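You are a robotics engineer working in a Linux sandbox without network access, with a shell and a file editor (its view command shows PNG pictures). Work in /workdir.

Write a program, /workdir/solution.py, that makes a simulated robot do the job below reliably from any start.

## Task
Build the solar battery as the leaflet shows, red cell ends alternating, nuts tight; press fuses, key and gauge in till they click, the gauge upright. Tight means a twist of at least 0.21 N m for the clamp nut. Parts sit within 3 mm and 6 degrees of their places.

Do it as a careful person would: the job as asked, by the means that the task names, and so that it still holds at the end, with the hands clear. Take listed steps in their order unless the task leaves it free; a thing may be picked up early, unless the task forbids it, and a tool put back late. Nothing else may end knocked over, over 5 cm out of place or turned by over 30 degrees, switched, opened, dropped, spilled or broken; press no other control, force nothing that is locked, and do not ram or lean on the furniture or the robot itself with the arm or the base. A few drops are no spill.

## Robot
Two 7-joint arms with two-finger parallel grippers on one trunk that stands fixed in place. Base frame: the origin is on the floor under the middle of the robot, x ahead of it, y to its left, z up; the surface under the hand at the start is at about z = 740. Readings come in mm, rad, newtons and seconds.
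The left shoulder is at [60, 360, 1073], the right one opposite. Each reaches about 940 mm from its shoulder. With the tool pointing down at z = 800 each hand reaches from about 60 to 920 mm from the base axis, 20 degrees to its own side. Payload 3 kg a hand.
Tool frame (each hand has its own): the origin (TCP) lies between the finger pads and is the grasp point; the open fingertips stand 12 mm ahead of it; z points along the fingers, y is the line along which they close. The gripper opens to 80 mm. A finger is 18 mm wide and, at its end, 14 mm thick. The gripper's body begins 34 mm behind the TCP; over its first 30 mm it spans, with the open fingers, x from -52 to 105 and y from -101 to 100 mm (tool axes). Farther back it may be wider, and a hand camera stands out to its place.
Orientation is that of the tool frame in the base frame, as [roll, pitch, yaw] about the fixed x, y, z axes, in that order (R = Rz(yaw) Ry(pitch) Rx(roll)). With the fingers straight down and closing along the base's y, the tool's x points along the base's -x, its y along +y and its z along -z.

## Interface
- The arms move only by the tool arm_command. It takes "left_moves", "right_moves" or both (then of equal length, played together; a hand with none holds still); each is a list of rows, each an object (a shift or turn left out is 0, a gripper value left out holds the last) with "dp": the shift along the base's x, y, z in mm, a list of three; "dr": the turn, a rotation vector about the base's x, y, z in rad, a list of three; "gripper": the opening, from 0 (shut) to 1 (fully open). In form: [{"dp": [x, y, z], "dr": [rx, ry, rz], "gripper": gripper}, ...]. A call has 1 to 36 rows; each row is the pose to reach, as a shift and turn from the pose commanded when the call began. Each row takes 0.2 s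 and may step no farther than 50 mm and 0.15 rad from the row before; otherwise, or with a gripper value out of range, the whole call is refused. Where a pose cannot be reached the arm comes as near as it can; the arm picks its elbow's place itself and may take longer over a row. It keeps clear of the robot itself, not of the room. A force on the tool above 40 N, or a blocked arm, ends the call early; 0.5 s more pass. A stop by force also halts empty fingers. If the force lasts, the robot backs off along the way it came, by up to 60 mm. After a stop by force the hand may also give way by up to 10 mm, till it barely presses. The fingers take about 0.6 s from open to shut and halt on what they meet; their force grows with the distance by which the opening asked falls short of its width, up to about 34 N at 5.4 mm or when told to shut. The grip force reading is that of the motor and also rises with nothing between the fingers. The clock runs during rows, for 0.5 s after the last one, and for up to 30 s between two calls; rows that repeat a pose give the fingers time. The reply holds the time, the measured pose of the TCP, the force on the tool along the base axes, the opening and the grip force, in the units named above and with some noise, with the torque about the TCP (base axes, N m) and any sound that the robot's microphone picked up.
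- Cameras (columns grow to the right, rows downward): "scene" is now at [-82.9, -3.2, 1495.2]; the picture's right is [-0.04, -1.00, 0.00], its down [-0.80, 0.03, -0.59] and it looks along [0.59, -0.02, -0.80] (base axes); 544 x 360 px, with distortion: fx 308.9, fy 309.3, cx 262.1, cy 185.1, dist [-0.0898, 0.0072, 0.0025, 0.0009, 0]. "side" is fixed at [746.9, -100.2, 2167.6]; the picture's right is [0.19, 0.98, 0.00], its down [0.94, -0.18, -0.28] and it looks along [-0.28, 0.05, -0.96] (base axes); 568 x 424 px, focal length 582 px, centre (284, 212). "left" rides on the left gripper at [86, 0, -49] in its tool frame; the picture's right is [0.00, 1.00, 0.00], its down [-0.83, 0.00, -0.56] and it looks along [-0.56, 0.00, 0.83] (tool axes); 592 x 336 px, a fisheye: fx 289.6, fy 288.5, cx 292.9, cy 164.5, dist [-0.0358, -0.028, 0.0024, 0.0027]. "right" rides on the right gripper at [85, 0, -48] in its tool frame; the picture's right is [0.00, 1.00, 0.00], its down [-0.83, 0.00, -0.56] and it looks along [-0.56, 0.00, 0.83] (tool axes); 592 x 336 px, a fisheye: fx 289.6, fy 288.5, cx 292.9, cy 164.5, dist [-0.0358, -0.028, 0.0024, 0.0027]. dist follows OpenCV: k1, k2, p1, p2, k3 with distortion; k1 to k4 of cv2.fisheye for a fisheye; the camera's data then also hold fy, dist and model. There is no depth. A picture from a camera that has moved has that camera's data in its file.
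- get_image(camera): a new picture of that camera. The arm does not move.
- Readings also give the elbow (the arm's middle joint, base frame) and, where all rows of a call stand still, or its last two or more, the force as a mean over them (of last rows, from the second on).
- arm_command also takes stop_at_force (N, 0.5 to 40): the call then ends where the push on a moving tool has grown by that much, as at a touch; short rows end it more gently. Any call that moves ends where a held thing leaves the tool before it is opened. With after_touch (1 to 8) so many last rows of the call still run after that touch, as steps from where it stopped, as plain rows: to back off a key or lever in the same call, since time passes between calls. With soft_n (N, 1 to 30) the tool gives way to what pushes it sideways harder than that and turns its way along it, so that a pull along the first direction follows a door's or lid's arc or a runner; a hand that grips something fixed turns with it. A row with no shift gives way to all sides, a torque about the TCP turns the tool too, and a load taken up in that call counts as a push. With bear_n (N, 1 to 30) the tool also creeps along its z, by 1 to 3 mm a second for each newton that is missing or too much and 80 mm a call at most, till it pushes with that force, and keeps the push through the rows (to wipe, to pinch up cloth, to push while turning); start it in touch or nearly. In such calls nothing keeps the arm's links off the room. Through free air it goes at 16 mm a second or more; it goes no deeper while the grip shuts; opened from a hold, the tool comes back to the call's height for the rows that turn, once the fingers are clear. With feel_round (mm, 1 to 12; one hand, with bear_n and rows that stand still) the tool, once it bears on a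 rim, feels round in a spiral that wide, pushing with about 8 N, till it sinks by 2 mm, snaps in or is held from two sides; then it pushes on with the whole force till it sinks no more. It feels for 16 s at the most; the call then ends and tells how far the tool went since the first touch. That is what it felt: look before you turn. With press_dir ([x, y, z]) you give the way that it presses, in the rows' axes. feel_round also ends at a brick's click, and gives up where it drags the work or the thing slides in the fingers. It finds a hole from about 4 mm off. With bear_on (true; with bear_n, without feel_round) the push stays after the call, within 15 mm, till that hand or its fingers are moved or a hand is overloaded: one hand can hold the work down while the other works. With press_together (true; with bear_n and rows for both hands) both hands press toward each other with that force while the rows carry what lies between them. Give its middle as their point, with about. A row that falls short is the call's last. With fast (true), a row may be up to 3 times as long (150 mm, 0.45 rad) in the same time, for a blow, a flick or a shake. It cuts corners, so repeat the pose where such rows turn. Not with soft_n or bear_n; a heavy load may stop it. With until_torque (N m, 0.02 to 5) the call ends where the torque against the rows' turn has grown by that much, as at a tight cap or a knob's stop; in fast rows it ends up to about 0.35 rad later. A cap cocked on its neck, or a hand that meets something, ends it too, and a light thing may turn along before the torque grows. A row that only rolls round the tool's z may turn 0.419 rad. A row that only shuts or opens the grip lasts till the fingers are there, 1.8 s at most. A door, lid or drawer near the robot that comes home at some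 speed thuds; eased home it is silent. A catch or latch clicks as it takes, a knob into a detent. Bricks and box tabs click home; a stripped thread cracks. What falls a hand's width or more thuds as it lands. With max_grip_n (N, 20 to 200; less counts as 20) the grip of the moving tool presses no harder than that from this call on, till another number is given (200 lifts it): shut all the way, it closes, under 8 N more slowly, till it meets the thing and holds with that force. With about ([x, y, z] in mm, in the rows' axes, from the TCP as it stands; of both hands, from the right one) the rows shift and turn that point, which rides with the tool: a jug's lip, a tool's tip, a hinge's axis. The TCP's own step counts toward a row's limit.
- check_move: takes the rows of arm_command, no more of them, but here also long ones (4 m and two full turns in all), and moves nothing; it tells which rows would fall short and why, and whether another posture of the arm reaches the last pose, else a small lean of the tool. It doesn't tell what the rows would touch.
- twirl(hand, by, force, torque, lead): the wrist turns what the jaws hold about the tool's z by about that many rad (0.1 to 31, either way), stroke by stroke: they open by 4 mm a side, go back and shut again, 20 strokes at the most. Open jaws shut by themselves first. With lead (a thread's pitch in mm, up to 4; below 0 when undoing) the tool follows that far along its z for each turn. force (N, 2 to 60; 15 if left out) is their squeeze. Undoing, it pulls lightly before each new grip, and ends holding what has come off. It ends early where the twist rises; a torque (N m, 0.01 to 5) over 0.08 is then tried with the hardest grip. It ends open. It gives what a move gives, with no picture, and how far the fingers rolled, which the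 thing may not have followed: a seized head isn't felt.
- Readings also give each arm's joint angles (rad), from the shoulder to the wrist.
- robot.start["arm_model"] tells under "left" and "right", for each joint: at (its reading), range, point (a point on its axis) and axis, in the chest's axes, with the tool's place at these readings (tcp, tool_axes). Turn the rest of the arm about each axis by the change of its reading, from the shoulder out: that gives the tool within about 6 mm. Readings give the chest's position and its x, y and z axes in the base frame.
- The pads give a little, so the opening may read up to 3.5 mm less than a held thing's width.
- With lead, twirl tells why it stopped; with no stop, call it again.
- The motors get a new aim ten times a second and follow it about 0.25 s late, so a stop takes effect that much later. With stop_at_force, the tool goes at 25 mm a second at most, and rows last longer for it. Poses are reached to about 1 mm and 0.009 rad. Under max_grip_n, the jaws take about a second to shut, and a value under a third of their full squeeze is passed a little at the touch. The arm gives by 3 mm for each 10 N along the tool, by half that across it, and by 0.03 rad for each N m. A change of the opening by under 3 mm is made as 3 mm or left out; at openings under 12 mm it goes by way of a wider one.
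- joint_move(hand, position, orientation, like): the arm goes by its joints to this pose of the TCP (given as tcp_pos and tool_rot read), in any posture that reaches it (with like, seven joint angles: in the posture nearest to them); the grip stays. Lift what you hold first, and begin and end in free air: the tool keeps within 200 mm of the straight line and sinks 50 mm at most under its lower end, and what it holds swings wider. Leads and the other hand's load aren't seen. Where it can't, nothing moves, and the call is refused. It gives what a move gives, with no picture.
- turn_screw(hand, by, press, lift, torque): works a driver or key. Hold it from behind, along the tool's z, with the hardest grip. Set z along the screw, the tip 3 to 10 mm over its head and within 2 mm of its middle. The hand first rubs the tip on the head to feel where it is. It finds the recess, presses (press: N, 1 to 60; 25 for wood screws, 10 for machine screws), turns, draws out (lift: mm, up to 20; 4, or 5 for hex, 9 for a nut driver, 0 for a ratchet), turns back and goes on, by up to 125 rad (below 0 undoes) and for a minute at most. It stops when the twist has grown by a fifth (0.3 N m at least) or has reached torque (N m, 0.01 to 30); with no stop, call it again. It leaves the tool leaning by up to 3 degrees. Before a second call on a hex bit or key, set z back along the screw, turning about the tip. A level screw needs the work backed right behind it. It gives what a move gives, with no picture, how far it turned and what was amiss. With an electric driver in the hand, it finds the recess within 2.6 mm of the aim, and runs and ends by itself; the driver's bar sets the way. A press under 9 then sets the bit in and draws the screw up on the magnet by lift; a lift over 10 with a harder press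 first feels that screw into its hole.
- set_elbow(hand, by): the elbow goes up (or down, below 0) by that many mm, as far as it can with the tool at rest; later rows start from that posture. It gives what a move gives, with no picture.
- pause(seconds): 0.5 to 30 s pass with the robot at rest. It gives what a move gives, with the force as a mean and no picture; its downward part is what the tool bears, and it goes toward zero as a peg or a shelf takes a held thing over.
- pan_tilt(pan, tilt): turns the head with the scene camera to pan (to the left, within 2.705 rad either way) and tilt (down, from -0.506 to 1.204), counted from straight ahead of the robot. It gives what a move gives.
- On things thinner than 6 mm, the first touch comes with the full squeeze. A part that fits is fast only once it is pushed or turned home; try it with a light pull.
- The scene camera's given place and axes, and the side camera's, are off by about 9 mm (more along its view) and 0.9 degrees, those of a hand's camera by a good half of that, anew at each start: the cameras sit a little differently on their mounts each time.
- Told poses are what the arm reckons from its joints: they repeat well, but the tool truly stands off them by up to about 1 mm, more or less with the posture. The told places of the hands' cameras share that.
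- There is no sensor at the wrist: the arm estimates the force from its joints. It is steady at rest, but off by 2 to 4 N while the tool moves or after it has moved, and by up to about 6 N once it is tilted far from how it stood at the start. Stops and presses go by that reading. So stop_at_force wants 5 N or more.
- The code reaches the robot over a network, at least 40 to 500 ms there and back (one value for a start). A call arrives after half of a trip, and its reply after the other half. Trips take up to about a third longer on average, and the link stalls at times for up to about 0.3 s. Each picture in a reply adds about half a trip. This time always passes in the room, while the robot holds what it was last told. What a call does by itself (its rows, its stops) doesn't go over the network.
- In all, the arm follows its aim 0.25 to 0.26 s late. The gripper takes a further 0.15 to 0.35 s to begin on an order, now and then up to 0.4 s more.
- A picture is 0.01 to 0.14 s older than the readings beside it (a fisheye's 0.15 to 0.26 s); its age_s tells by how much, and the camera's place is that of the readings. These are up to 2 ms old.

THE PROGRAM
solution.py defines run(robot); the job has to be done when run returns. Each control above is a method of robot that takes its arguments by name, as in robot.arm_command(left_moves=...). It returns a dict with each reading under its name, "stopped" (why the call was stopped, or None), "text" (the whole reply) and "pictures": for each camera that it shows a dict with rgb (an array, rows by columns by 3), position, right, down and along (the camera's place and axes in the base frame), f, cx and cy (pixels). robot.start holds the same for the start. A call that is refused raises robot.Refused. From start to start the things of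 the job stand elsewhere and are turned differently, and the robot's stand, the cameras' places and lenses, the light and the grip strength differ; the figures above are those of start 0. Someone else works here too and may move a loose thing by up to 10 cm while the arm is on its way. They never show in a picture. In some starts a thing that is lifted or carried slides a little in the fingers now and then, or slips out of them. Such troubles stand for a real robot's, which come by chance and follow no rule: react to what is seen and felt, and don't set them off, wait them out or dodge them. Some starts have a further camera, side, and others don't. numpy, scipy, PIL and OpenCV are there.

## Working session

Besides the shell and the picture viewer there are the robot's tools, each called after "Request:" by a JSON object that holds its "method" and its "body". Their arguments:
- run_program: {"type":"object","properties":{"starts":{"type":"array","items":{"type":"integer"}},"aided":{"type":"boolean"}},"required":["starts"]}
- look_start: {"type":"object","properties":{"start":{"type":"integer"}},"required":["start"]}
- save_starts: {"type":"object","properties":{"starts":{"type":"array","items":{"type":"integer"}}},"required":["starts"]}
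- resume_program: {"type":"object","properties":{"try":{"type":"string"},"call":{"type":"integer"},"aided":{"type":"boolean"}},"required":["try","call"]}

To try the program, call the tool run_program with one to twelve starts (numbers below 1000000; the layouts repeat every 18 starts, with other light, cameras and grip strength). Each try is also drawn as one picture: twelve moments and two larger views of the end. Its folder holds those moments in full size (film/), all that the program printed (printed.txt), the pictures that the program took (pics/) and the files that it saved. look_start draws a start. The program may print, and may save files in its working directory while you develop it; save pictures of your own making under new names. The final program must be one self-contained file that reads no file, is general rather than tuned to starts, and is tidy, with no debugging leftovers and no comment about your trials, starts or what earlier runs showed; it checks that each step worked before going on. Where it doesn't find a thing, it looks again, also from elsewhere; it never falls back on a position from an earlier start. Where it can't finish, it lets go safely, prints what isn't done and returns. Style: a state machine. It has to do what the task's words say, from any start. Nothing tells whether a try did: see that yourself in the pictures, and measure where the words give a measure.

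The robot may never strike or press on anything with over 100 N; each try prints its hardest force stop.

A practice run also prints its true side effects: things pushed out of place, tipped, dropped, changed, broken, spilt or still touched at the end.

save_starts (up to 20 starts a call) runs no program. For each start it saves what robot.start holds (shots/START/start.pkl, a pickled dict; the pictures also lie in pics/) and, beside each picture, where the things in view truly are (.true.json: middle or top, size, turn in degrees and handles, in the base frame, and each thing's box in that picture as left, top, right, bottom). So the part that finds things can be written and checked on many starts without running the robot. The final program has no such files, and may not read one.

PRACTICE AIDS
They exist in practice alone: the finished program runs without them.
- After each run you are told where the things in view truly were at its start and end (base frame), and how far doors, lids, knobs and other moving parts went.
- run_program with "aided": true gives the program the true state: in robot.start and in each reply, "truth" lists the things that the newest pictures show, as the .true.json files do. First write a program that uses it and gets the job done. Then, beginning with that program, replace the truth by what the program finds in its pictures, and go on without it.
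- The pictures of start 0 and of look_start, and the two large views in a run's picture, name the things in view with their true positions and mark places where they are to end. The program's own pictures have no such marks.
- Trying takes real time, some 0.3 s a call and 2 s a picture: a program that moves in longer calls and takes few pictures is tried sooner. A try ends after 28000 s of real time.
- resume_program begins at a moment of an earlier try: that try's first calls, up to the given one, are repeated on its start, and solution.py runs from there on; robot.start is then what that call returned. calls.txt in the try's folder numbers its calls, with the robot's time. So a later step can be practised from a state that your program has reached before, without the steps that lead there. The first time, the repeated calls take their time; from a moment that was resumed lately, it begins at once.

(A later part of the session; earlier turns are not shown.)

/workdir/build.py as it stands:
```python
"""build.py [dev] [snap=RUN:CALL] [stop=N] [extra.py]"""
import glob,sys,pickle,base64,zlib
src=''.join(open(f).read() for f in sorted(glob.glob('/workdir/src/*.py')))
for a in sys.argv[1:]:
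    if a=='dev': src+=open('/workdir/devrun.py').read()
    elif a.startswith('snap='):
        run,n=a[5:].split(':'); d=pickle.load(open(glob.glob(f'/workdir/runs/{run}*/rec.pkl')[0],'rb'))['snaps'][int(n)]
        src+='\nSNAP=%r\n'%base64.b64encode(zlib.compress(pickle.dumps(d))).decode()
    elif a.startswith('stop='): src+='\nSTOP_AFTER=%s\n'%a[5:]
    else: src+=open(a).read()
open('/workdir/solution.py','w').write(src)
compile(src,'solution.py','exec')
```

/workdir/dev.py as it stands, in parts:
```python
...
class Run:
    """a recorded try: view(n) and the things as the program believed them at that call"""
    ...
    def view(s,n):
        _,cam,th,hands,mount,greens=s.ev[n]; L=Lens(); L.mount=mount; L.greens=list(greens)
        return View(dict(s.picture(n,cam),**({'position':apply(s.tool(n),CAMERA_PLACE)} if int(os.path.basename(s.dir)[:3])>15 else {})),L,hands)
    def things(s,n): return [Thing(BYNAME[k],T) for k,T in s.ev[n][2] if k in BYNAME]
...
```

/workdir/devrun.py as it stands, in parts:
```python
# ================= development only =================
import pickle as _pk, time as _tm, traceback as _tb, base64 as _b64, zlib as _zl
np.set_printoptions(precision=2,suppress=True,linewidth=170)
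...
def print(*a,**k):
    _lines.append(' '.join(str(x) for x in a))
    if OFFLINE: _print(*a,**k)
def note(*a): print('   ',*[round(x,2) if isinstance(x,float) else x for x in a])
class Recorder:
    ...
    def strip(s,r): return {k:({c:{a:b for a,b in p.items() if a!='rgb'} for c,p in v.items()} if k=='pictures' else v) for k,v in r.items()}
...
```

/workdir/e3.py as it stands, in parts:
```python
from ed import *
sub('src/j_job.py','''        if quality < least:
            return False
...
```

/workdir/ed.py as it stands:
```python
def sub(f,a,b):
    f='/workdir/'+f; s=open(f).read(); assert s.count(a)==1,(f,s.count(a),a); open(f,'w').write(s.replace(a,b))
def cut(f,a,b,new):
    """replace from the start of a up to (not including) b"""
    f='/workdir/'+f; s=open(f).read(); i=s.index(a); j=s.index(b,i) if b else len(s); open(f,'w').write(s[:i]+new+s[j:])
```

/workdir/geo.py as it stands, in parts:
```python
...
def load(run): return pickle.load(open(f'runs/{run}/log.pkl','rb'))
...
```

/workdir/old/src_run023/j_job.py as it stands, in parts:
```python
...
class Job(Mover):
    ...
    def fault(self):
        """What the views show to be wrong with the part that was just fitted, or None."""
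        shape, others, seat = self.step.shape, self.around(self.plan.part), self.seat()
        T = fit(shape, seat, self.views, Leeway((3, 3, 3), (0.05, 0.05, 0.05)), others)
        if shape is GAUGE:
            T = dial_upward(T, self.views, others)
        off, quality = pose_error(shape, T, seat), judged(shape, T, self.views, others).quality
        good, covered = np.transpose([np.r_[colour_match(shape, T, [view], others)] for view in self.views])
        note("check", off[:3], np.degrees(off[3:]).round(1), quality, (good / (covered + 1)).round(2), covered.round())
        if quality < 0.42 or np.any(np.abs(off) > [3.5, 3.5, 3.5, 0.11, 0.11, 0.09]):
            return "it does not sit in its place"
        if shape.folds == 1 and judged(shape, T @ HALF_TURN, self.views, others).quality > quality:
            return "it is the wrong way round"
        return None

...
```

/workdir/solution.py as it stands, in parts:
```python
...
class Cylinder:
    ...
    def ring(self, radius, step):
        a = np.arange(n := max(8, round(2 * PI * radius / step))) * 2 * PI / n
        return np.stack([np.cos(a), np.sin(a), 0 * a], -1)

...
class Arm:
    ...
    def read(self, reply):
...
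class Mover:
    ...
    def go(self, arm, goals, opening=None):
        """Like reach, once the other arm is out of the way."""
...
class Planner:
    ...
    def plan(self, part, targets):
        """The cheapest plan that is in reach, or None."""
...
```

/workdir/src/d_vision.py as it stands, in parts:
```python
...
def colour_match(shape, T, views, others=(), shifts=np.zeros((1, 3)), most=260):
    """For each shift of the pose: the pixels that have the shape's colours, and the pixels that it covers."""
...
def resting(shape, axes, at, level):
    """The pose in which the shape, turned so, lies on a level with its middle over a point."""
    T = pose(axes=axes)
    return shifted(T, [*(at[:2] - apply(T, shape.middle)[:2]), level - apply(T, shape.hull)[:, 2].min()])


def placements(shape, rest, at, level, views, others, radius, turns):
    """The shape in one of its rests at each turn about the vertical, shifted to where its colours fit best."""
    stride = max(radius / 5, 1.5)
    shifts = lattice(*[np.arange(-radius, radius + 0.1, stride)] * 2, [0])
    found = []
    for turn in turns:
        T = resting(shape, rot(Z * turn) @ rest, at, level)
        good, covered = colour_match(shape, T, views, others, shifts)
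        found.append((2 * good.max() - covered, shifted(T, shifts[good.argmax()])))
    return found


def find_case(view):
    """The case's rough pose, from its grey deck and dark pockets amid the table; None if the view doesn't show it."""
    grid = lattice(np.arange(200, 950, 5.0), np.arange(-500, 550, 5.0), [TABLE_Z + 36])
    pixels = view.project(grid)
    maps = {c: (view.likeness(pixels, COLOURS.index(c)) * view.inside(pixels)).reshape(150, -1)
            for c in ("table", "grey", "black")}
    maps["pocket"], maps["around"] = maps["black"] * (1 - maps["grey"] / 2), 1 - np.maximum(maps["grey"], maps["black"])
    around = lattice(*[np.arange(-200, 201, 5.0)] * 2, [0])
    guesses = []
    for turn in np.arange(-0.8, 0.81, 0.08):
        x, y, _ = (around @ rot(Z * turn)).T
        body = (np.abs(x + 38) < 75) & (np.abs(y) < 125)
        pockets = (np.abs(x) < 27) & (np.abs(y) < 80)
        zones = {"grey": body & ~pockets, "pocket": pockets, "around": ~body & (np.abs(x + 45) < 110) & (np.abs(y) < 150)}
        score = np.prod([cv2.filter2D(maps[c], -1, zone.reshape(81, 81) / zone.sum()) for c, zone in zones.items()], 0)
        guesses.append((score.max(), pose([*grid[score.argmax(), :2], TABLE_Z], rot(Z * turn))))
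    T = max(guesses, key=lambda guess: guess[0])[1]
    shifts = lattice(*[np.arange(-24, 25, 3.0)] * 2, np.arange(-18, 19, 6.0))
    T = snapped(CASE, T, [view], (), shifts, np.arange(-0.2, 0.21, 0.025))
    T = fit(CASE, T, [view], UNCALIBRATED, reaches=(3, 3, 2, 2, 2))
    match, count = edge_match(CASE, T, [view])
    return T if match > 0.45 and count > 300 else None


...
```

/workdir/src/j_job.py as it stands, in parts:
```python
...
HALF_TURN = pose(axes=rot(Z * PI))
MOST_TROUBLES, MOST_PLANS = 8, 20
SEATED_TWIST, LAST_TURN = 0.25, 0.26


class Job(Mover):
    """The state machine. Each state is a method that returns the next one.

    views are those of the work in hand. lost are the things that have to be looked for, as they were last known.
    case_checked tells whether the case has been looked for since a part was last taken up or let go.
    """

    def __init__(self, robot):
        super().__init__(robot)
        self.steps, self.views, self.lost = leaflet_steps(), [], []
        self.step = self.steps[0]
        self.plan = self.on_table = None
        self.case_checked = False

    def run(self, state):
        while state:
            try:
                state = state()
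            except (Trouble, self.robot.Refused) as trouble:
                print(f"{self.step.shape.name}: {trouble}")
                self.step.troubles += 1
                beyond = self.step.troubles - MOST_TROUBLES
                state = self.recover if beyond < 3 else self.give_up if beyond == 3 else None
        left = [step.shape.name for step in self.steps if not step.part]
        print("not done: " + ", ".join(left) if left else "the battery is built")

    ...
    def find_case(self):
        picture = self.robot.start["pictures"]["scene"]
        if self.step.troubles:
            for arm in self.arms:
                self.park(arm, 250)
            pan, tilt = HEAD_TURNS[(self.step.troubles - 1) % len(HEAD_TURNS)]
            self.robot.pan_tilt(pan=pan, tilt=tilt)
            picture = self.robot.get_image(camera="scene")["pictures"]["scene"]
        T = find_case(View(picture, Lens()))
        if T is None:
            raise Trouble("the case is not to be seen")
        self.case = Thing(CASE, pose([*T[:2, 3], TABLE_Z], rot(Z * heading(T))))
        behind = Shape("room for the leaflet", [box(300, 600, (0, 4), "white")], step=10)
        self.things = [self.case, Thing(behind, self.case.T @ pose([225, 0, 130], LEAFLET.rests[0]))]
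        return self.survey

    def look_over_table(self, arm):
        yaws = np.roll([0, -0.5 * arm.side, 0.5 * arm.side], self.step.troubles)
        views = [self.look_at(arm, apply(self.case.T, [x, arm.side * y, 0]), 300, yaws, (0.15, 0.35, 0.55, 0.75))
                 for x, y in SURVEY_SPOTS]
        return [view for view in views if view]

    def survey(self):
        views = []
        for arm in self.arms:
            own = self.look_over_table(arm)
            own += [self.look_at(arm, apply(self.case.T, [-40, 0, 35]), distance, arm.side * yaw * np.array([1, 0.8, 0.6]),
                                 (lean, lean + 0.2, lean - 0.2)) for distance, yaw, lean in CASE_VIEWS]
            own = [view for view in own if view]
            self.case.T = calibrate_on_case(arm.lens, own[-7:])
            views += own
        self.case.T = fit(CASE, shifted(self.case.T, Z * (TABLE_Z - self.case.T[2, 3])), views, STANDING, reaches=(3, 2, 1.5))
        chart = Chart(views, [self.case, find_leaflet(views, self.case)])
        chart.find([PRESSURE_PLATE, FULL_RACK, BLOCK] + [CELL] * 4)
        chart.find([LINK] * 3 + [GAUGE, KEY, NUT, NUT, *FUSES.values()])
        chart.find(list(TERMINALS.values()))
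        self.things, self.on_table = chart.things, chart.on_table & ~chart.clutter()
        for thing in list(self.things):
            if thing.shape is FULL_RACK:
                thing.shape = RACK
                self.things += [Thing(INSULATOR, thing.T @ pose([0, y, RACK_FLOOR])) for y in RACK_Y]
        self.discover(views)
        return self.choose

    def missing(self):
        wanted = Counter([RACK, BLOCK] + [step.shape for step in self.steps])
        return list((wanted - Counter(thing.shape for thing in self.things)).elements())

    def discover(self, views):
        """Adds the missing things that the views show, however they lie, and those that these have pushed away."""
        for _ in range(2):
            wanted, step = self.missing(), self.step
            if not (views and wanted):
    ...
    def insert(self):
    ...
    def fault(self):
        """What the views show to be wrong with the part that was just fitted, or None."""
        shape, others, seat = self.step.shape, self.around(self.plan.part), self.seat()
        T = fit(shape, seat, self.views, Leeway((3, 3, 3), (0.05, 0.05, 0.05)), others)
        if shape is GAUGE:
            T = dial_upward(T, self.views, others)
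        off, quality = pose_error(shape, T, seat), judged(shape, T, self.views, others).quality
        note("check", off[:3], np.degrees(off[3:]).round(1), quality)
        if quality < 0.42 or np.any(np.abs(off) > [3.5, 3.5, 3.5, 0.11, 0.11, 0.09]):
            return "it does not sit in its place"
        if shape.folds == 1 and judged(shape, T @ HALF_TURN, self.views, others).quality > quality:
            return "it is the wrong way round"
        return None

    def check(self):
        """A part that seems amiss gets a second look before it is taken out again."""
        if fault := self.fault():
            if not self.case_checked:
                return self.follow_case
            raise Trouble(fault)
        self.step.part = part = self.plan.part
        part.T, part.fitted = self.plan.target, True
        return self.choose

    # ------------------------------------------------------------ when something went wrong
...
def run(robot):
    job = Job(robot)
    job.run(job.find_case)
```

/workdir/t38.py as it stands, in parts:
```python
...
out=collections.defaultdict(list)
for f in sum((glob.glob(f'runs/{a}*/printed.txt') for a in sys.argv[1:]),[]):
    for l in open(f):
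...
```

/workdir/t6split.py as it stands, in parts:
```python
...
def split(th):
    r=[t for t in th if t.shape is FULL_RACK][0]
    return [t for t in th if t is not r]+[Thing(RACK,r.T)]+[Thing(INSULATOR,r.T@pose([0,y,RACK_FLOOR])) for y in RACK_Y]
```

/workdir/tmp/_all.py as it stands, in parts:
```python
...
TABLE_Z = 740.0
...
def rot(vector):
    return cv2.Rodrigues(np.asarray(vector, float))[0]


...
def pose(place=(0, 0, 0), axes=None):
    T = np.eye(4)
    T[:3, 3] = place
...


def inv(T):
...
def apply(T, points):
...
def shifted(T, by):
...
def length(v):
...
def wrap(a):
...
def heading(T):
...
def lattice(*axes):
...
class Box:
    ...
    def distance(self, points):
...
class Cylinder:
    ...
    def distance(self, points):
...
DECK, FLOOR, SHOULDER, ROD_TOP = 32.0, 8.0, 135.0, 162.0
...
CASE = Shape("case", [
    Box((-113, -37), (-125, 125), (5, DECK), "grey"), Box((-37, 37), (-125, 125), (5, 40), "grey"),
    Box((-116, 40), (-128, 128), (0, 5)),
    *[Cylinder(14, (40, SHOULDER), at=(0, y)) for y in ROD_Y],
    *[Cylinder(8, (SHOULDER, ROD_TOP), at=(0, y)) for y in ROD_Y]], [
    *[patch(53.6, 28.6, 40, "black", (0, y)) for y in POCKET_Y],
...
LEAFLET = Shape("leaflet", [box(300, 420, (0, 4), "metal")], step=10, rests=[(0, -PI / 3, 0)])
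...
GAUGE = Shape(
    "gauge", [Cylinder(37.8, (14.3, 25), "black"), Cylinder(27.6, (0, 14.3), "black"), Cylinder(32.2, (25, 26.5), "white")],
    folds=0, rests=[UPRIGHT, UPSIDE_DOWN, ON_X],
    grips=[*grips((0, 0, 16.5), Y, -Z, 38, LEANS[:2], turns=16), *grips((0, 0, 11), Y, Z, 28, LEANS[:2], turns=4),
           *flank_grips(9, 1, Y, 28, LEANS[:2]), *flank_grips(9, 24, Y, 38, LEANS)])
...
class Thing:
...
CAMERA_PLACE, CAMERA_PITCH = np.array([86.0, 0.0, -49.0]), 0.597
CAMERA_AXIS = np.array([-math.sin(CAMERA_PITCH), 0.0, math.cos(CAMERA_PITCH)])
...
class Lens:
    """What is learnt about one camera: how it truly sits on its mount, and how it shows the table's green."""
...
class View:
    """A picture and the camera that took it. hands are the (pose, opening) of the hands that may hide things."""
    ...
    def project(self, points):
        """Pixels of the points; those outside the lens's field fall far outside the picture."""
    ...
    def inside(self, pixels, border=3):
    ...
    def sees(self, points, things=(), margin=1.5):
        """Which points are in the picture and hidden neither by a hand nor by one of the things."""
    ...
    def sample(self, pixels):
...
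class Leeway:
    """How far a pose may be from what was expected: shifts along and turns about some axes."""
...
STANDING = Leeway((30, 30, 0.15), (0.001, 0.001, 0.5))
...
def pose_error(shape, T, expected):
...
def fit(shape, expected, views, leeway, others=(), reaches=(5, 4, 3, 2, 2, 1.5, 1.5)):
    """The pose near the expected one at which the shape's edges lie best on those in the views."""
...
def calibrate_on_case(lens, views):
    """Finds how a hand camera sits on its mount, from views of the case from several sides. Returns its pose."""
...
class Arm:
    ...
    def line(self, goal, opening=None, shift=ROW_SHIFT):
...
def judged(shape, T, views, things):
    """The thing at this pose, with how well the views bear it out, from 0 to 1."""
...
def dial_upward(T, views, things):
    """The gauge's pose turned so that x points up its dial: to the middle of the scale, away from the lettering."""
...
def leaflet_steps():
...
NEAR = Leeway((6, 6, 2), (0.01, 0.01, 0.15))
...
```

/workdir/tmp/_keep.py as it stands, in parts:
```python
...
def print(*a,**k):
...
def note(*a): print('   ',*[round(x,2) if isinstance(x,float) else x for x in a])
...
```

View /workdir/tmp/a.png

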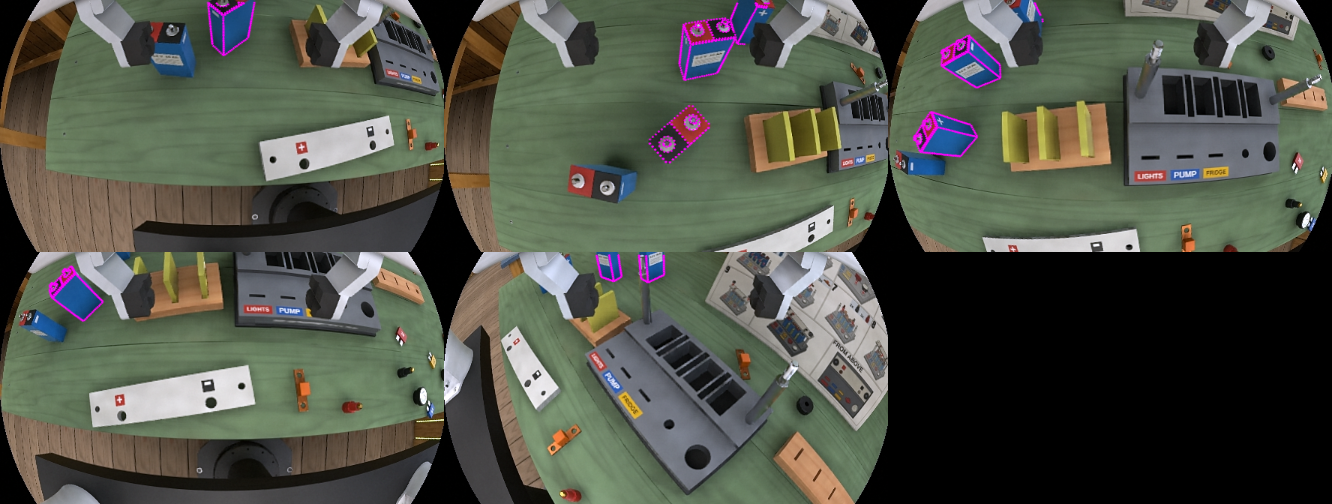

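```bash
cd /workdir && cat > tmp/e.py <<'E'
import sys; sys.path.insert(0,'/workdir')
from ed import *
cut('src/d_vision.py','def placements(','def find_case(','''def placements(shape, rest, at, level, views, others, radius, turns):
    """The shape in one of its rests at each turn about the vertical, shifted to where its colours fit best.

    It is not shifted into another thing of its colour.
    """
    stride = max(radius / 5, 1.5)
    shifts = lattice(*[np.arange(-radius, radius + 0.1, stride)] * 2, [0])
    middles, found = apply(resting(shape, rest, at, level), shape.middle) + shifts, []
    taken = sum(thing.shape.distance(apply(inv(thing.T), middles)) < 0.4 * np.min(shape.high - shape.low)
                for thing in others if thing.shape.colour == shape.colour)
    for turn in turns:
        T = resting(shape, rot(Z * turn) @ rest, at, level)
        good, covered = colour_match(shape, T, views, others, shifts)
        good = np.where(taken, 0, good)
        found.append((2 * good.max() - covered, shifted(T, shifts[good.argmax()])))
    return found


''')
sub('src/j_job.py','''        yaws = np.roll([0, -0.5 * arm.side, 0.5 * arm.side], self.step.troubles)
''','''        """Views of the table on the arm's side, from other sides each time."""
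        yaws = np.roll([0, -0.5 * arm.side, 0.5 * arm.side], self.rounds[arm])
        self.rounds[arm] += 1
''')
sub('src/j_job.py','''        self.plan = self.on_table = None
        self.case_checked = False
''','''        self.plan = self.on_table = None
        self.case_checked, self.rounds = False, Counter()
''')
sub('src/j_job.py','''        self.discover(views)
        return self.choose

    def missing(self):''','''        self.discover(views)
        self.look_again(views, self.missing)
        return self.choose

    def look_again(self, views, is_amiss):
        for arm in self.arms:
            if is_amiss():
                views += self.look_over_table(arm)
                self.discover(views)

    def missing(self):''')
sub('src/j_job.py','''        for arm in self.arms:
            if self.lost or self.step.shape in self.missing():
                views += self.look_over_table(arm)
                self.discover(views)
''','''        self.look_again(views, lambda: self.lost or self.step.shape in self.missing())
''')
cut('src/j_job.py','        good, covered = np.transpose(','        if shape.folds == 1','''        belied = any(covered > 1000 and good[0] < 0.45 * covered
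                     for good, covered in (colour_match(shape, T, [view], others) for view in self.views if shape.radius > 40))
        note("check", off[:3], np.degrees(off[3:]).round(1), quality, "BELIED" * belied)
        if belied or quality < 0.42 or np.any(np.abs(off) > [3.5, 3.5, 3.5, 0.11, 0.11, 0.09]):
            return "it does not sit in its place"
''')
E
python3 tmp/e.py; export OMP_NUM_THREADS=1 OPENBLAS_NUM_THREADS=1; (python3 t29.py 023_start69 023_start66 023_start67 023_start68 023_start70 023_start71 > tmp/o1.txt 2>&1 &  python3 t29.py 023_start72 023_start73 023_start74 023_start75 023_start76 023_start77 > tmp/o2.txt 2>&1; wait); cat tmp/o1.txt tmp/o2.txt | cut -c1-220
```

```text
023_start69 24 23 17 [('cell', array([-47.9 ,  80.32,  -0.07,   0.  ,   0.  ,   2.28]))]
023_start66 24 24 12 []
023_start67 24 24 12 []
023_start68 24 24 13 []
023_start70 24 24 12 []
023_start71 24 24 12 [('wooden block', array([ 0.02,  0.01,  0.02, -0.  , -0.  , -3.14]))]
023_start72 24 24 13 [('wooden block', array([-0.  , -0.01,  0.  , -0.  ,  0.  ,  3.14]))]
023_start73 24 24 13 []
023_start74 24 24 17 [('link', array([ 0.01, -0.  , -0.  , -0.  , -0.  , -3.14])), ('red fuse', array([-0.  , -0.  ,  0.  , -2.85,  0.33, -1.27]))]
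023_start75 24 24 12 [('wooden block', array([ 0.  ,  0.  , -0.01, -0.  ,  0.  ,  3.14]))]
023_start76 24 24 12 []
023_start77 24 24 12 []
```

```bash
cd /workdir && export OMP_NUM_THREADS=1 OPENBLAS_NUM_THREADS=1; cat > tmp/q.py <<'E'
import sys; sys.path.insert(0,'/workdir')
from dev import *
import dev
dev.note=lambda *a:None
R=Run('023_start66'); last=max(R.ev); th=R.things(last); case,leaf=th[0],th[1]
def rect(v,T,xs,ys,z):
    P=np.stack([*np.meshgrid(xs,ys,indexing='ij'),np.full((len(xs),len(ys)),z)],-1)
    return np.clip(v.sample(v.project(apply(T,P))),0,255).astype(np.uint8)
c=apply(leaf.T,[-60,-130,4]); best=[]
for n in R.ev:
    v=R.view(n)
    if v.inside(v.project(c),60) and v.sees(apply(leaf.T,lattice([-120,-60,0],[-190,-130,-70],[5])),[t for t in R.things(n) if t.shape is not LEAFLET]).all(): best.append((length(v.eye-c),n))
n=min(best)[1]; a=rect(R.view(n),leaf.T,np.linspace(40,-150,520),np.linspace(-20,-210,520),4)
f=cv2.imread('runs/023_start66/film.png')[...,::-1]; print(f.shape,n)
h,w=f.shape[:2]; b=f[int(h*0.6):]; b=cv2.resize(b,None,fx=520/b.shape[0],fy=520/b.shape[0])
cv2.imwrite('tmp/a.png',np.hstack([a,b])[...,::-1])
E
python3 tmp/q.py
```

```text
(1000, 1280, 3) 501
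```

View /workdir/tmp/a.png

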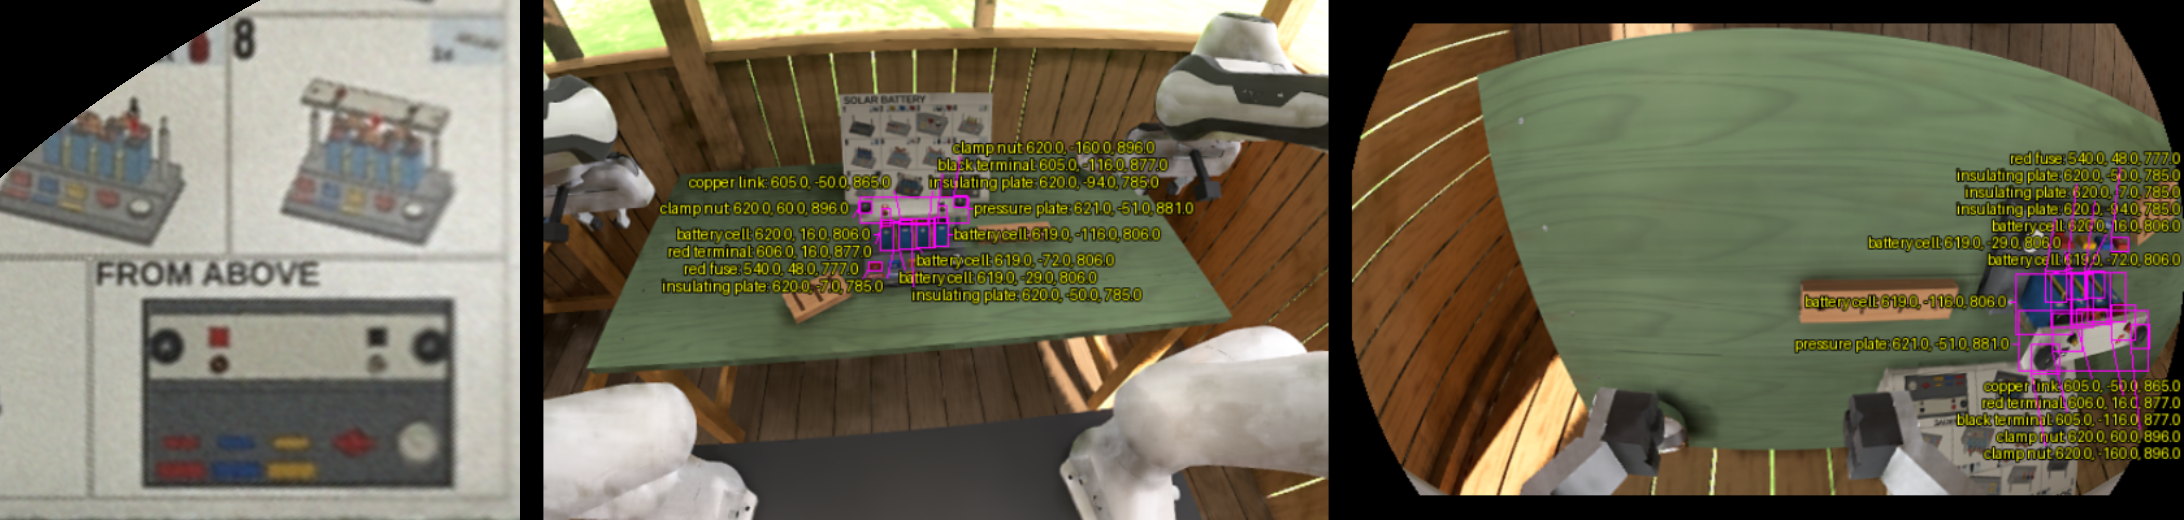

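```bash
cd /workdir && head -4 runs/023_start66/calls.txt | cut -c1-200; grep -n "twirl" runs/023_start66/calls.txt | head -3 | cut -c1-220; ls runs/023_start66/pics | sed -n '1,12p' | tr '\n' ' '; ls runs/023_start66/pics | wc -l; cat runs/023_start66/pics/$(ls runs/023_start66/pics | grep -v true | grep json | tail -1) | head -c 600; echo; grep -i "twirl\|heard" runs/023_start66/printed.txt | cut -c1-210 | tail -22
```

```text
1 3.4 s arm_command
2 3.5 s get_image
3 5.3 s arm_command
4 5.4 s get_image
580:580 969.8 s twirl
582:582 1034.3 s twirl
584:584 1059.8 s twirl
000_left.json 000_left.png 000_right.json 000_right.png 000_scene.json 000_scene.png 000_side.json 000_side.png 002_right.json 002_right.png 005_right.json 005_right.png 456
{"position": [542.1, -192.9, 1029.6], "right": [-0.3922, 0.9198, -0.0006], "down": [0.7605, 0.3246, 0.5624], "along": [0.5175, 0.22, -0.8269], "f": 289.6, "cx": 292.9, "cy": 164.5, "fy": 288.5, "dist": [-0.0358, -0.028, 0.0024, 0.0027], "model": "fisheye", "age_s": 0.199}
      [78] arm_command: heard: snap
      [119] arm_command: heard: snap
      [156] arm_command: heard: snap
      [220] arm_command: heard: snap
      [245] arm_command: heard: snap
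      [580] twirl: fingers rolled: 19.199 | strokes: 7
    twirl 0 [0.   0.6  2.14]
      [582] twirl: fingers rolled: 16.232 | strokes: 6
    twirl 0 [-0.2   1.   -2.26]
      [584] twirl: fingers rolled: 2.374 | strokes: 3 | stopped: the twist at the wrist rose to the torque asked for
    twirl 1 [-0.5   0.5  -0.06]
      [586] twirl: fingers rolled: 0.0 | strokes: 2 | stopped: the twist at the wrist rose to the torque asked for
    twirl 2 [-0.7   0.4   0.14]
      [610] twirl: fingers rolled: 17.628 | strokes: 7
    twirl 0 [-0.5  -0.3   1.48]
      [612] twirl: fingers rolled: 16.406 | strokes: 6
    twirl 0 [-0.9   0.1  -2.42]
      [614] twirl: fingers rolled: 3.735 | strokes: 4 | stopped: the twist at the wrist rose to the torque asked for
    twirl 1 [-0.5  -0.2   0.08]
      [616] twirl: fingers rolled: 0.017 | strokes: 2 | stopped: the twist at the wrist rose to the torque asked for
    twirl 2 [-0.6  -0.2   0.18]
```

```bash
cd /workdir && cat > verify.py <<'E'
"""verify.py RUN...: from a try's saved pictures alone: where the five deck parts sit in the last views, and the dial's turn. Rows go to tmp/v_<run>.png"""
from dev import *
import dev,json
dev.note=lambda *a:None
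CAM=pose(CAMERA_PLACE,np.array([[0,1,0],[-math.cos(CAMERA_PITCH),0,-math.sin(CAMERA_PITCH)],CAMERA_AXIS]).T)
def rect(v,T,xs,ys,z):
    P=np.stack([*np.meshgrid(xs,ys,indexing='ij'),np.full((len(xs),len(ys)),z)],-1)
    return np.clip(v.sample(v.project(apply(T,P))),0,255).astype(np.uint8).copy()
for d in sorted(sum((glob.glob(f'runs/{a}') for a in sys.argv[1:]),[])):
    L={'left':Lens(),'right':Lens()}; V=[]
    for f in sorted((f for f in glob.glob(d+'/pics/*t.json')),key=lambda f:int(os.path.basename(f).split('_')[0])):
        n,cam=os.path.basename(f)[:-5].split('_')
        if cam in L and int(n):
            p=json.load(open(f)); p['rgb']=np.ascontiguousarray(cv2.imread(f[:-5]+'.png')[...,::-1])
            tool=View(p,L[cam]).told@inv(CAM); v=View(p,L[cam],[(tool,80 if len(V)<20 else 50)]); v.n,v.cam=int(n),cam; V.append(v)
    first=next(k for k,v in enumerate(V) if v.cam=='left')
    own={'right':V[:first],'left':[v for v in V[first:first+10] if v.cam=='left']}
    T=[calibrate_on_case(L[c],own[c][-7:]) for c in own][0]; T[2,3]=TABLE_Z; T=fit(CASE,T,own['right']+own['left'],STANDING,reaches=(3,2,1.5))
    steps=leaflet_steps(); built=lambda T:[Thing(s.shape,T@s.place) for s in steps]
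    late=V[-14:]; T=fit(CASE,T,late,Leeway((4,4,0.5),(0.002,0.002,0.03)),built(T)); case=Thing(CASE,T); th=built(T); txt=''
    for k in range(5):
        t=th[k]; o=[case]+[x for x in th if x is not t]
        c=[(judged(t.shape,t.T,[v],o).quality,v) for v in V[len(V)*2//5:] if length(v.eye-t.middle)<330 and v.sees(apply(t.T,t.shape.high*Z)[None],o)[0]]
        vs=[v for q,v in c if q>0.5][-6:] or [v for q,v in sorted(c,key=lambda x:-x[0])[:3]]
        F=fit(t.shape,t.T,vs,Leeway((3,3,3),(0.05,0.05,0.08)),o); e=pose_error(t.shape,F,t.T)
        txt+=f' {t.shape.name.split()[0]} {length(e[:3]):.1f}mm {np.degrees(length(e[3:5] if k==4 else e[3:])):.0f}d q{judged(t.shape,F,vs,o).quality:.2f}'
    g=th[4]; o=[case]+th[:4]
    c=[v for v in V[20:] if length(v.eye-g.middle)<215 and (v.eye-g.middle)[2]>90 and judged(GAUGE,fit(GAUGE,g.T,[v],NEAR,o),[v],o).quality>0.7 and length(pose_error(GAUGE,fit(GAUGE,g.T,[v],NEAR,o),g.T)[:3])<4]
    v=max(c[-4:],key=lambda v:(v.eye-g.middle)[2]/length(v.eye-g.middle)**2); F=fit(GAUGE,g.T,[v],NEAR,o); F=F@pose(axes=rot(Z*(heading(T)-heading(F))))
    turn=np.degrees(wrap(heading(dial_upward(F,[v],o))-heading(T))); u=np.linspace(20,-20,130); dial=rect(v,F,u,u,26.5)
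    cv2.line(dial,(65,0),(65,14),(255,0,255),1); cv2.line(dial,(65,116),(65,130),(255,0,255),1)
    pts=np.array([t.middle for t in th[:5]])+10*Z; s=[v for v in V[len(V)*2//5:] if v.sees(pts,[case]+th[5:]).all() and v.inside(v.project(pts),25).all()]
    w=max(s[-12:],key=lambda v:min((v.eye-p)[2]/length(v.eye-p)**2 for p in pts)) if s else v
    deck=rect(w,T,np.linspace(-45,-115,130),np.linspace(130,-130,480),DECK+10)
    cv2.putText(deck,f'{d[5:]} call {w.n}',(2,12),0,0.42,(255,255,0),1); cv2.putText(dial,f'{turn:.0f}',(2,12),0,0.42,(255,255,0),1)
    cv2.imwrite(f'tmp/v_{d[5:]}.png',np.hstack([deck,dial])[...,::-1]); print(d[5:],txt,f'dial {turn:.0f}d',flush=True)
E
cat > verify.sh <<'E'
#!/bin/bash
export OMP_NUM_THREADS=1 OPENBLAS_NUM_THREADS=1; cd /workdir
ls runs | grep "^$1" | xargs -P2 -n3 python3 verify.py 2>&1 | sort
python3 - <<F
import cv2,glob,numpy as np
a=[cv2.imread(f) for f in sorted(glob.glob('tmp/v_$1*.png'))]; a+=[0*a[0]]*(len(a)%2)
cv2.imwrite('tmp/a.png',np.vstack([np.hstack(a[k:k+2]) for k in range(0,len(a),2)]))
F
E
chmod +x verify.sh; time ./verify.sh 023
```

```text
023_start66  red 1.0mm 1d q0.88 blue 0.6mm 1d q0.85 yellow 0.6mm 1d q0.85 key 1.1mm 1d q0.84 gauge 0.4mm 1d q0.87 dial 0d
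023_start67  red 1.2mm 1d q0.87 blue 1.3mm 1d q0.82 yellow 1.6mm 2d q0.83 key 0.8mm 2d q0.77 gauge 0.7mm 1d q0.79 dial -0d
023_start68  red 0.8mm 1d q0.88 blue 0.7mm 1d q0.82 yellow 1.4mm 1d q0.81 key 0.8mm 2d q0.75 gauge 1.1mm 1d q0.83 dial -0d
023_start69  red 0.5mm 1d q0.85 blue 0.9mm 1d q0.82 yellow 0.5mm 0d q0.87 key 1.5mm 1d q0.81 gauge 0.6mm 0d q0.84 dial -0d
023_start70  red 1.1mm 1d q0.89 blue 1.0mm 2d q0.84 yellow 0.8mm 2d q0.90 key 0.9mm 1d q0.82 gauge 0.4mm 0d q0.78 dial -1d
023_start71  red 0.7mm 2d q0.69 blue 1.2mm 1d q0.78 yellow 1.3mm 1d q0.80 key 0.1mm 1d q0.78 gauge 0.5mm 2d q0.80 dial -1d
023_start72  red 1.0mm 1d q0.86 blue 0.7mm 1d q0.86 yellow 0.6mm 2d q0.88 key 0.8mm 1d q0.81 gauge 0.6mm 1d q0.82 dial 1d
023_start73  red 2.0mm 1d q0.81 blue 1.8mm 2d q0.87 yellow 1.6mm 1d q0.88 key 1.9mm 1d q0.82 gauge 0.3mm 1d q0.78 dial 0d
023_start74  red 1.1mm 0d q0.80 blue 0.6mm 1d q0.81 yellow 0.8mm 2d q0.84 key 1.0mm 0d q0.84 gauge 1.9mm 1d q0.80 dial -0d
023_start75  red 1.2mm 1d q0.83 blue 1.2mm 1d q0.84 yellow 0.2mm 1d q0.85 key 0.8mm 0d q0.76 gauge 0.6mm 2d q0.80 dial -1d
023_start76  red 0.9mm 1d q0.79 blue 0.7mm 2d q0.79 yellow 1.7mm 1d q0.84 key 0.8mm 1d q0.78 gauge 0.5mm 1d q0.86 dial 1d
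023_start77  red 1.5mm 2d q0.81 blue 0.8mm 2d q0.81 yellow 0.6mm 1d q0.83 key 0.7mm 1d q0.77 gauge 0.5mm 1d q0.84 dial -1d
real	1m39.986s
user	3m9.528s
sys	0m5.651s
```

View /workdir/tmp/a.png

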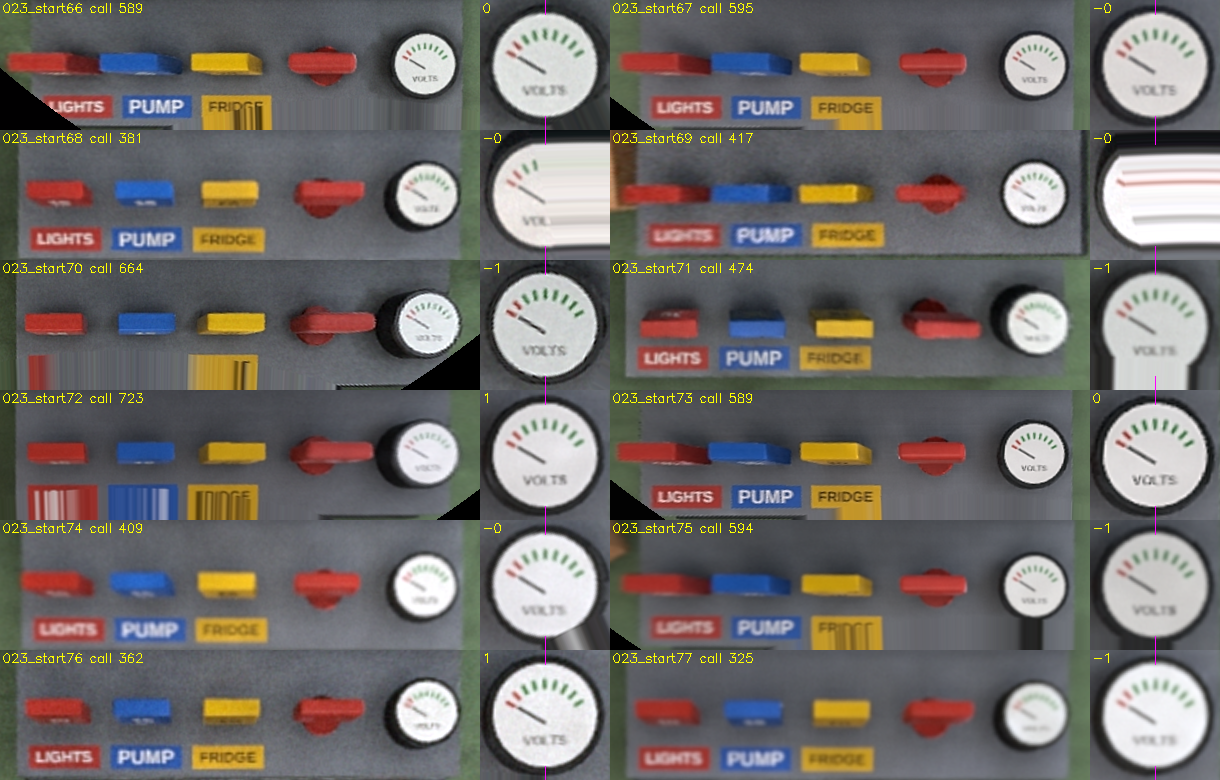

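```bash
cd /workdir && cat > tmp/e.py <<'E'
import sys; sys.path.insert(0,'/workdir')
from ed import *
sub('verify.py',"c=[v for v in V[20:] if length(v.eye-g.middle)<215 and","ring=apply(g.T,19*GAUGE.solids[0].ring(19,5)+26.5*Z)\n    c=[v for v in V[20:] if length(v.eye-g.middle)<240 and v.inside(v.project(ring),4).all() and")
sub('build.py',"for a in sys.argv[1:]:\n","if 'dev' not in sys.argv: src=__import__('re').sub(r'(?m)^ *note\\(.*\\)\\n','',src)\nfor a in sys.argv[1:]:\n")
sub('src/j_job.py','except (Trouble, self.robot.Refused) as trouble:','except (Trouble, self.robot.Refused, ArithmeticError, LookupError, ValueError) as trouble:')
sub('src/j_job.py','''        part.T, part.fitted = self.plan.target, True
''','''        part.T, part.fitted = self.plan.target, True
        print(f"{part.shape.name}: {ENDINGS[self.step.ending]}")
''')
sub('src/j_job.py','''MOST_TROUBLES, MOST_PLANS = 8, 20
''','''MOST_TROUBLES, MOST_PLANS = 8, 20
ENDINGS = {"rest": "in place", "click": "in place and clicked", "screw": "in place and tight"}
''')
sub('src/j_job.py','''    case_checked tells whether the case has been looked for since a part was last taken up or let go.
''','''    case_checked tells whether the case has been looked for since a part was last taken up or let go.
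    rounds counts how often each arm has looked over the table.
''')
sub('src/j_job.py','''    def run(self, state):
''','''    def run(self, state):
        """Goes from state to state. Whatever fails in one, a move or a reckoning, leads to recovery."""
''')
sub('devrun.py',"    _lines.append(' '.join(str(x) for x in a))\n","    if ': in place' in str(a[0]): return\n    if sys.exc_info()[0] and issubclass(sys.exc_info()[0],(ArithmeticError,LookupError,ValueError)): _lines.append('    BUG '+_tb.format_exc()[-900:]); _lines.append('BUG')\n    _lines.append(' '.join(str(x) for x in a))\n")
sub('devrun.py',"import pickle as _pk,","import sys, pickle as _pk,")
E
python3 tmp/e.py; python3 build.py; cat > lint.py <<'E'
import ast,re,collections,builtins
s=open('/workdir/solution.py').read(); t=ast.parse(s); words=collections.Counter(re.findall(r'[A-Za-z_]\w*',s))
d=set()
for n in ast.walk(t):
    if isinstance(n,(ast.FunctionDef,ast.ClassDef)): d.add(n.name)
    elif isinstance(n,ast.Name) and isinstance(n.ctx,ast.Store): d.add(n.id)
    elif isinstance(n,ast.Attribute) and isinstance(n.ctx,ast.Store): d.add(n.attr)
    elif isinstance(n,ast.alias): d.add((n.asname or n.name).split('.')[0])
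    elif isinstance(n,ast.arg): d.add(n.arg)
    elif isinstance(n,ast.ExceptHandler) and n.name: d.add(n.name)
print('once:',[k for k in d if words[k]==1]); print('undefined:',{n.id for n in ast.walk(t) if isinstance(n,ast.Name) and n.id not in d and not hasattr(builtins,n.id)})
for f in ast.walk(t):
    if isinstance(f,ast.FunctionDef):
        st={n.id for n in ast.walk(f) if isinstance(n,ast.Name) and isinstance(n.ctx,ast.Store)}|{a.arg for a in f.args.args}; ld={n.id for n in ast.walk(f) if isinstance(n,ast.Name) and isinstance(n.ctx,ast.Load)}
        if st-ld-{'_','self'}: print('unused in',f.name,st-ld-{'_','self'})
L=s.split('\n'); print(len(L),'lines; long:',[(k+1,len(l)) for k,l in enumerate(L) if len(l)>130]); print('comments:',[l.strip()[-40:] for l in L if '#' in l and '---' not in l]); print('blank runs',[k for k in range(len(L)-2) if not(L[k] or L[k+1] or L[k+2])],'hdr',[k for k,l in enumerate(L) if l.startswith('# ---') and (L[k-1] or L[k-2])])
E
python3 lint.py; export OMP_NUM_THREADS=1 OPENBLAS_NUM_THREADS=1; python3 verify.py 023_start68 023_start69
```

```text
once: []
undefined: set()
2294 lines; long: [(1318, 131), (1960, 131)]
comments: []
blank runs [433] hdr [493, 902]
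023_start68  red 0.8mm 1d q0.88 blue 0.7mm 1d q0.82 yellow 1.4mm 1d q0.81 key 0.8mm 2d q0.75 gauge 1.1mm 1d q0.83 dial -1d
023_start69  red 0.5mm 1d q0.85 blue 0.9mm 1d q0.82 yellow 0.5mm 0d q0.87 key 1.5mm 1d q0.81 gauge 0.6mm 0d q0.84 dial -0d
```

```bash
cd /workdir && python3 build.py && python3 lint.py; wc -l solution.py; ls src; cat build.py
```

```text
once: []
undefined: set()
2294 lines; long: [(1318, 131), (1960, 131)]
comments: []
blank runs [433] hdr [493, 902]
2293 solution.py
a_geometry.py
b_models.py
c_hand.py
d_vision.py
e_arm.py
f_room.py
g_finder.py
h_motion.py
i_plan.py
j_job.py
"""build.py [dev] [snap=RUN:CALL] [stop=N] [extra.py]"""
import glob,sys,pickle,base64,zlib
src=''.join(open(f).read() for f in sorted(glob.glob('/workdir/src/*.py')))
if 'dev' not in sys.argv: src=__import__('re').sub(r'(?m)^ *note\(.*\)\n','',src)
for a in sys.argv[1:]:
    if a=='dev': src+=open('/workdir/devrun.py').read()
    elif a.startswith('snap='):
        run,n=a[5:].split(':'); d=pickle.load(open(glob.glob(f'/workdir/runs/{run}*/rec.pkl')[0],'rb'))['snaps'][int(n)]
        src+='\nSNAP=%r\n'%base64.b64encode(zlib.compress(pickle.dumps(d))).decode()
    elif a.startswith('stop='): src+='\nSTOP_AFTER=%s\n'%a[5:]
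    else: src+=open(a).read()
open('/workdir/solution.py','w').write(src)
compile(src,'solution.py','exec')
```

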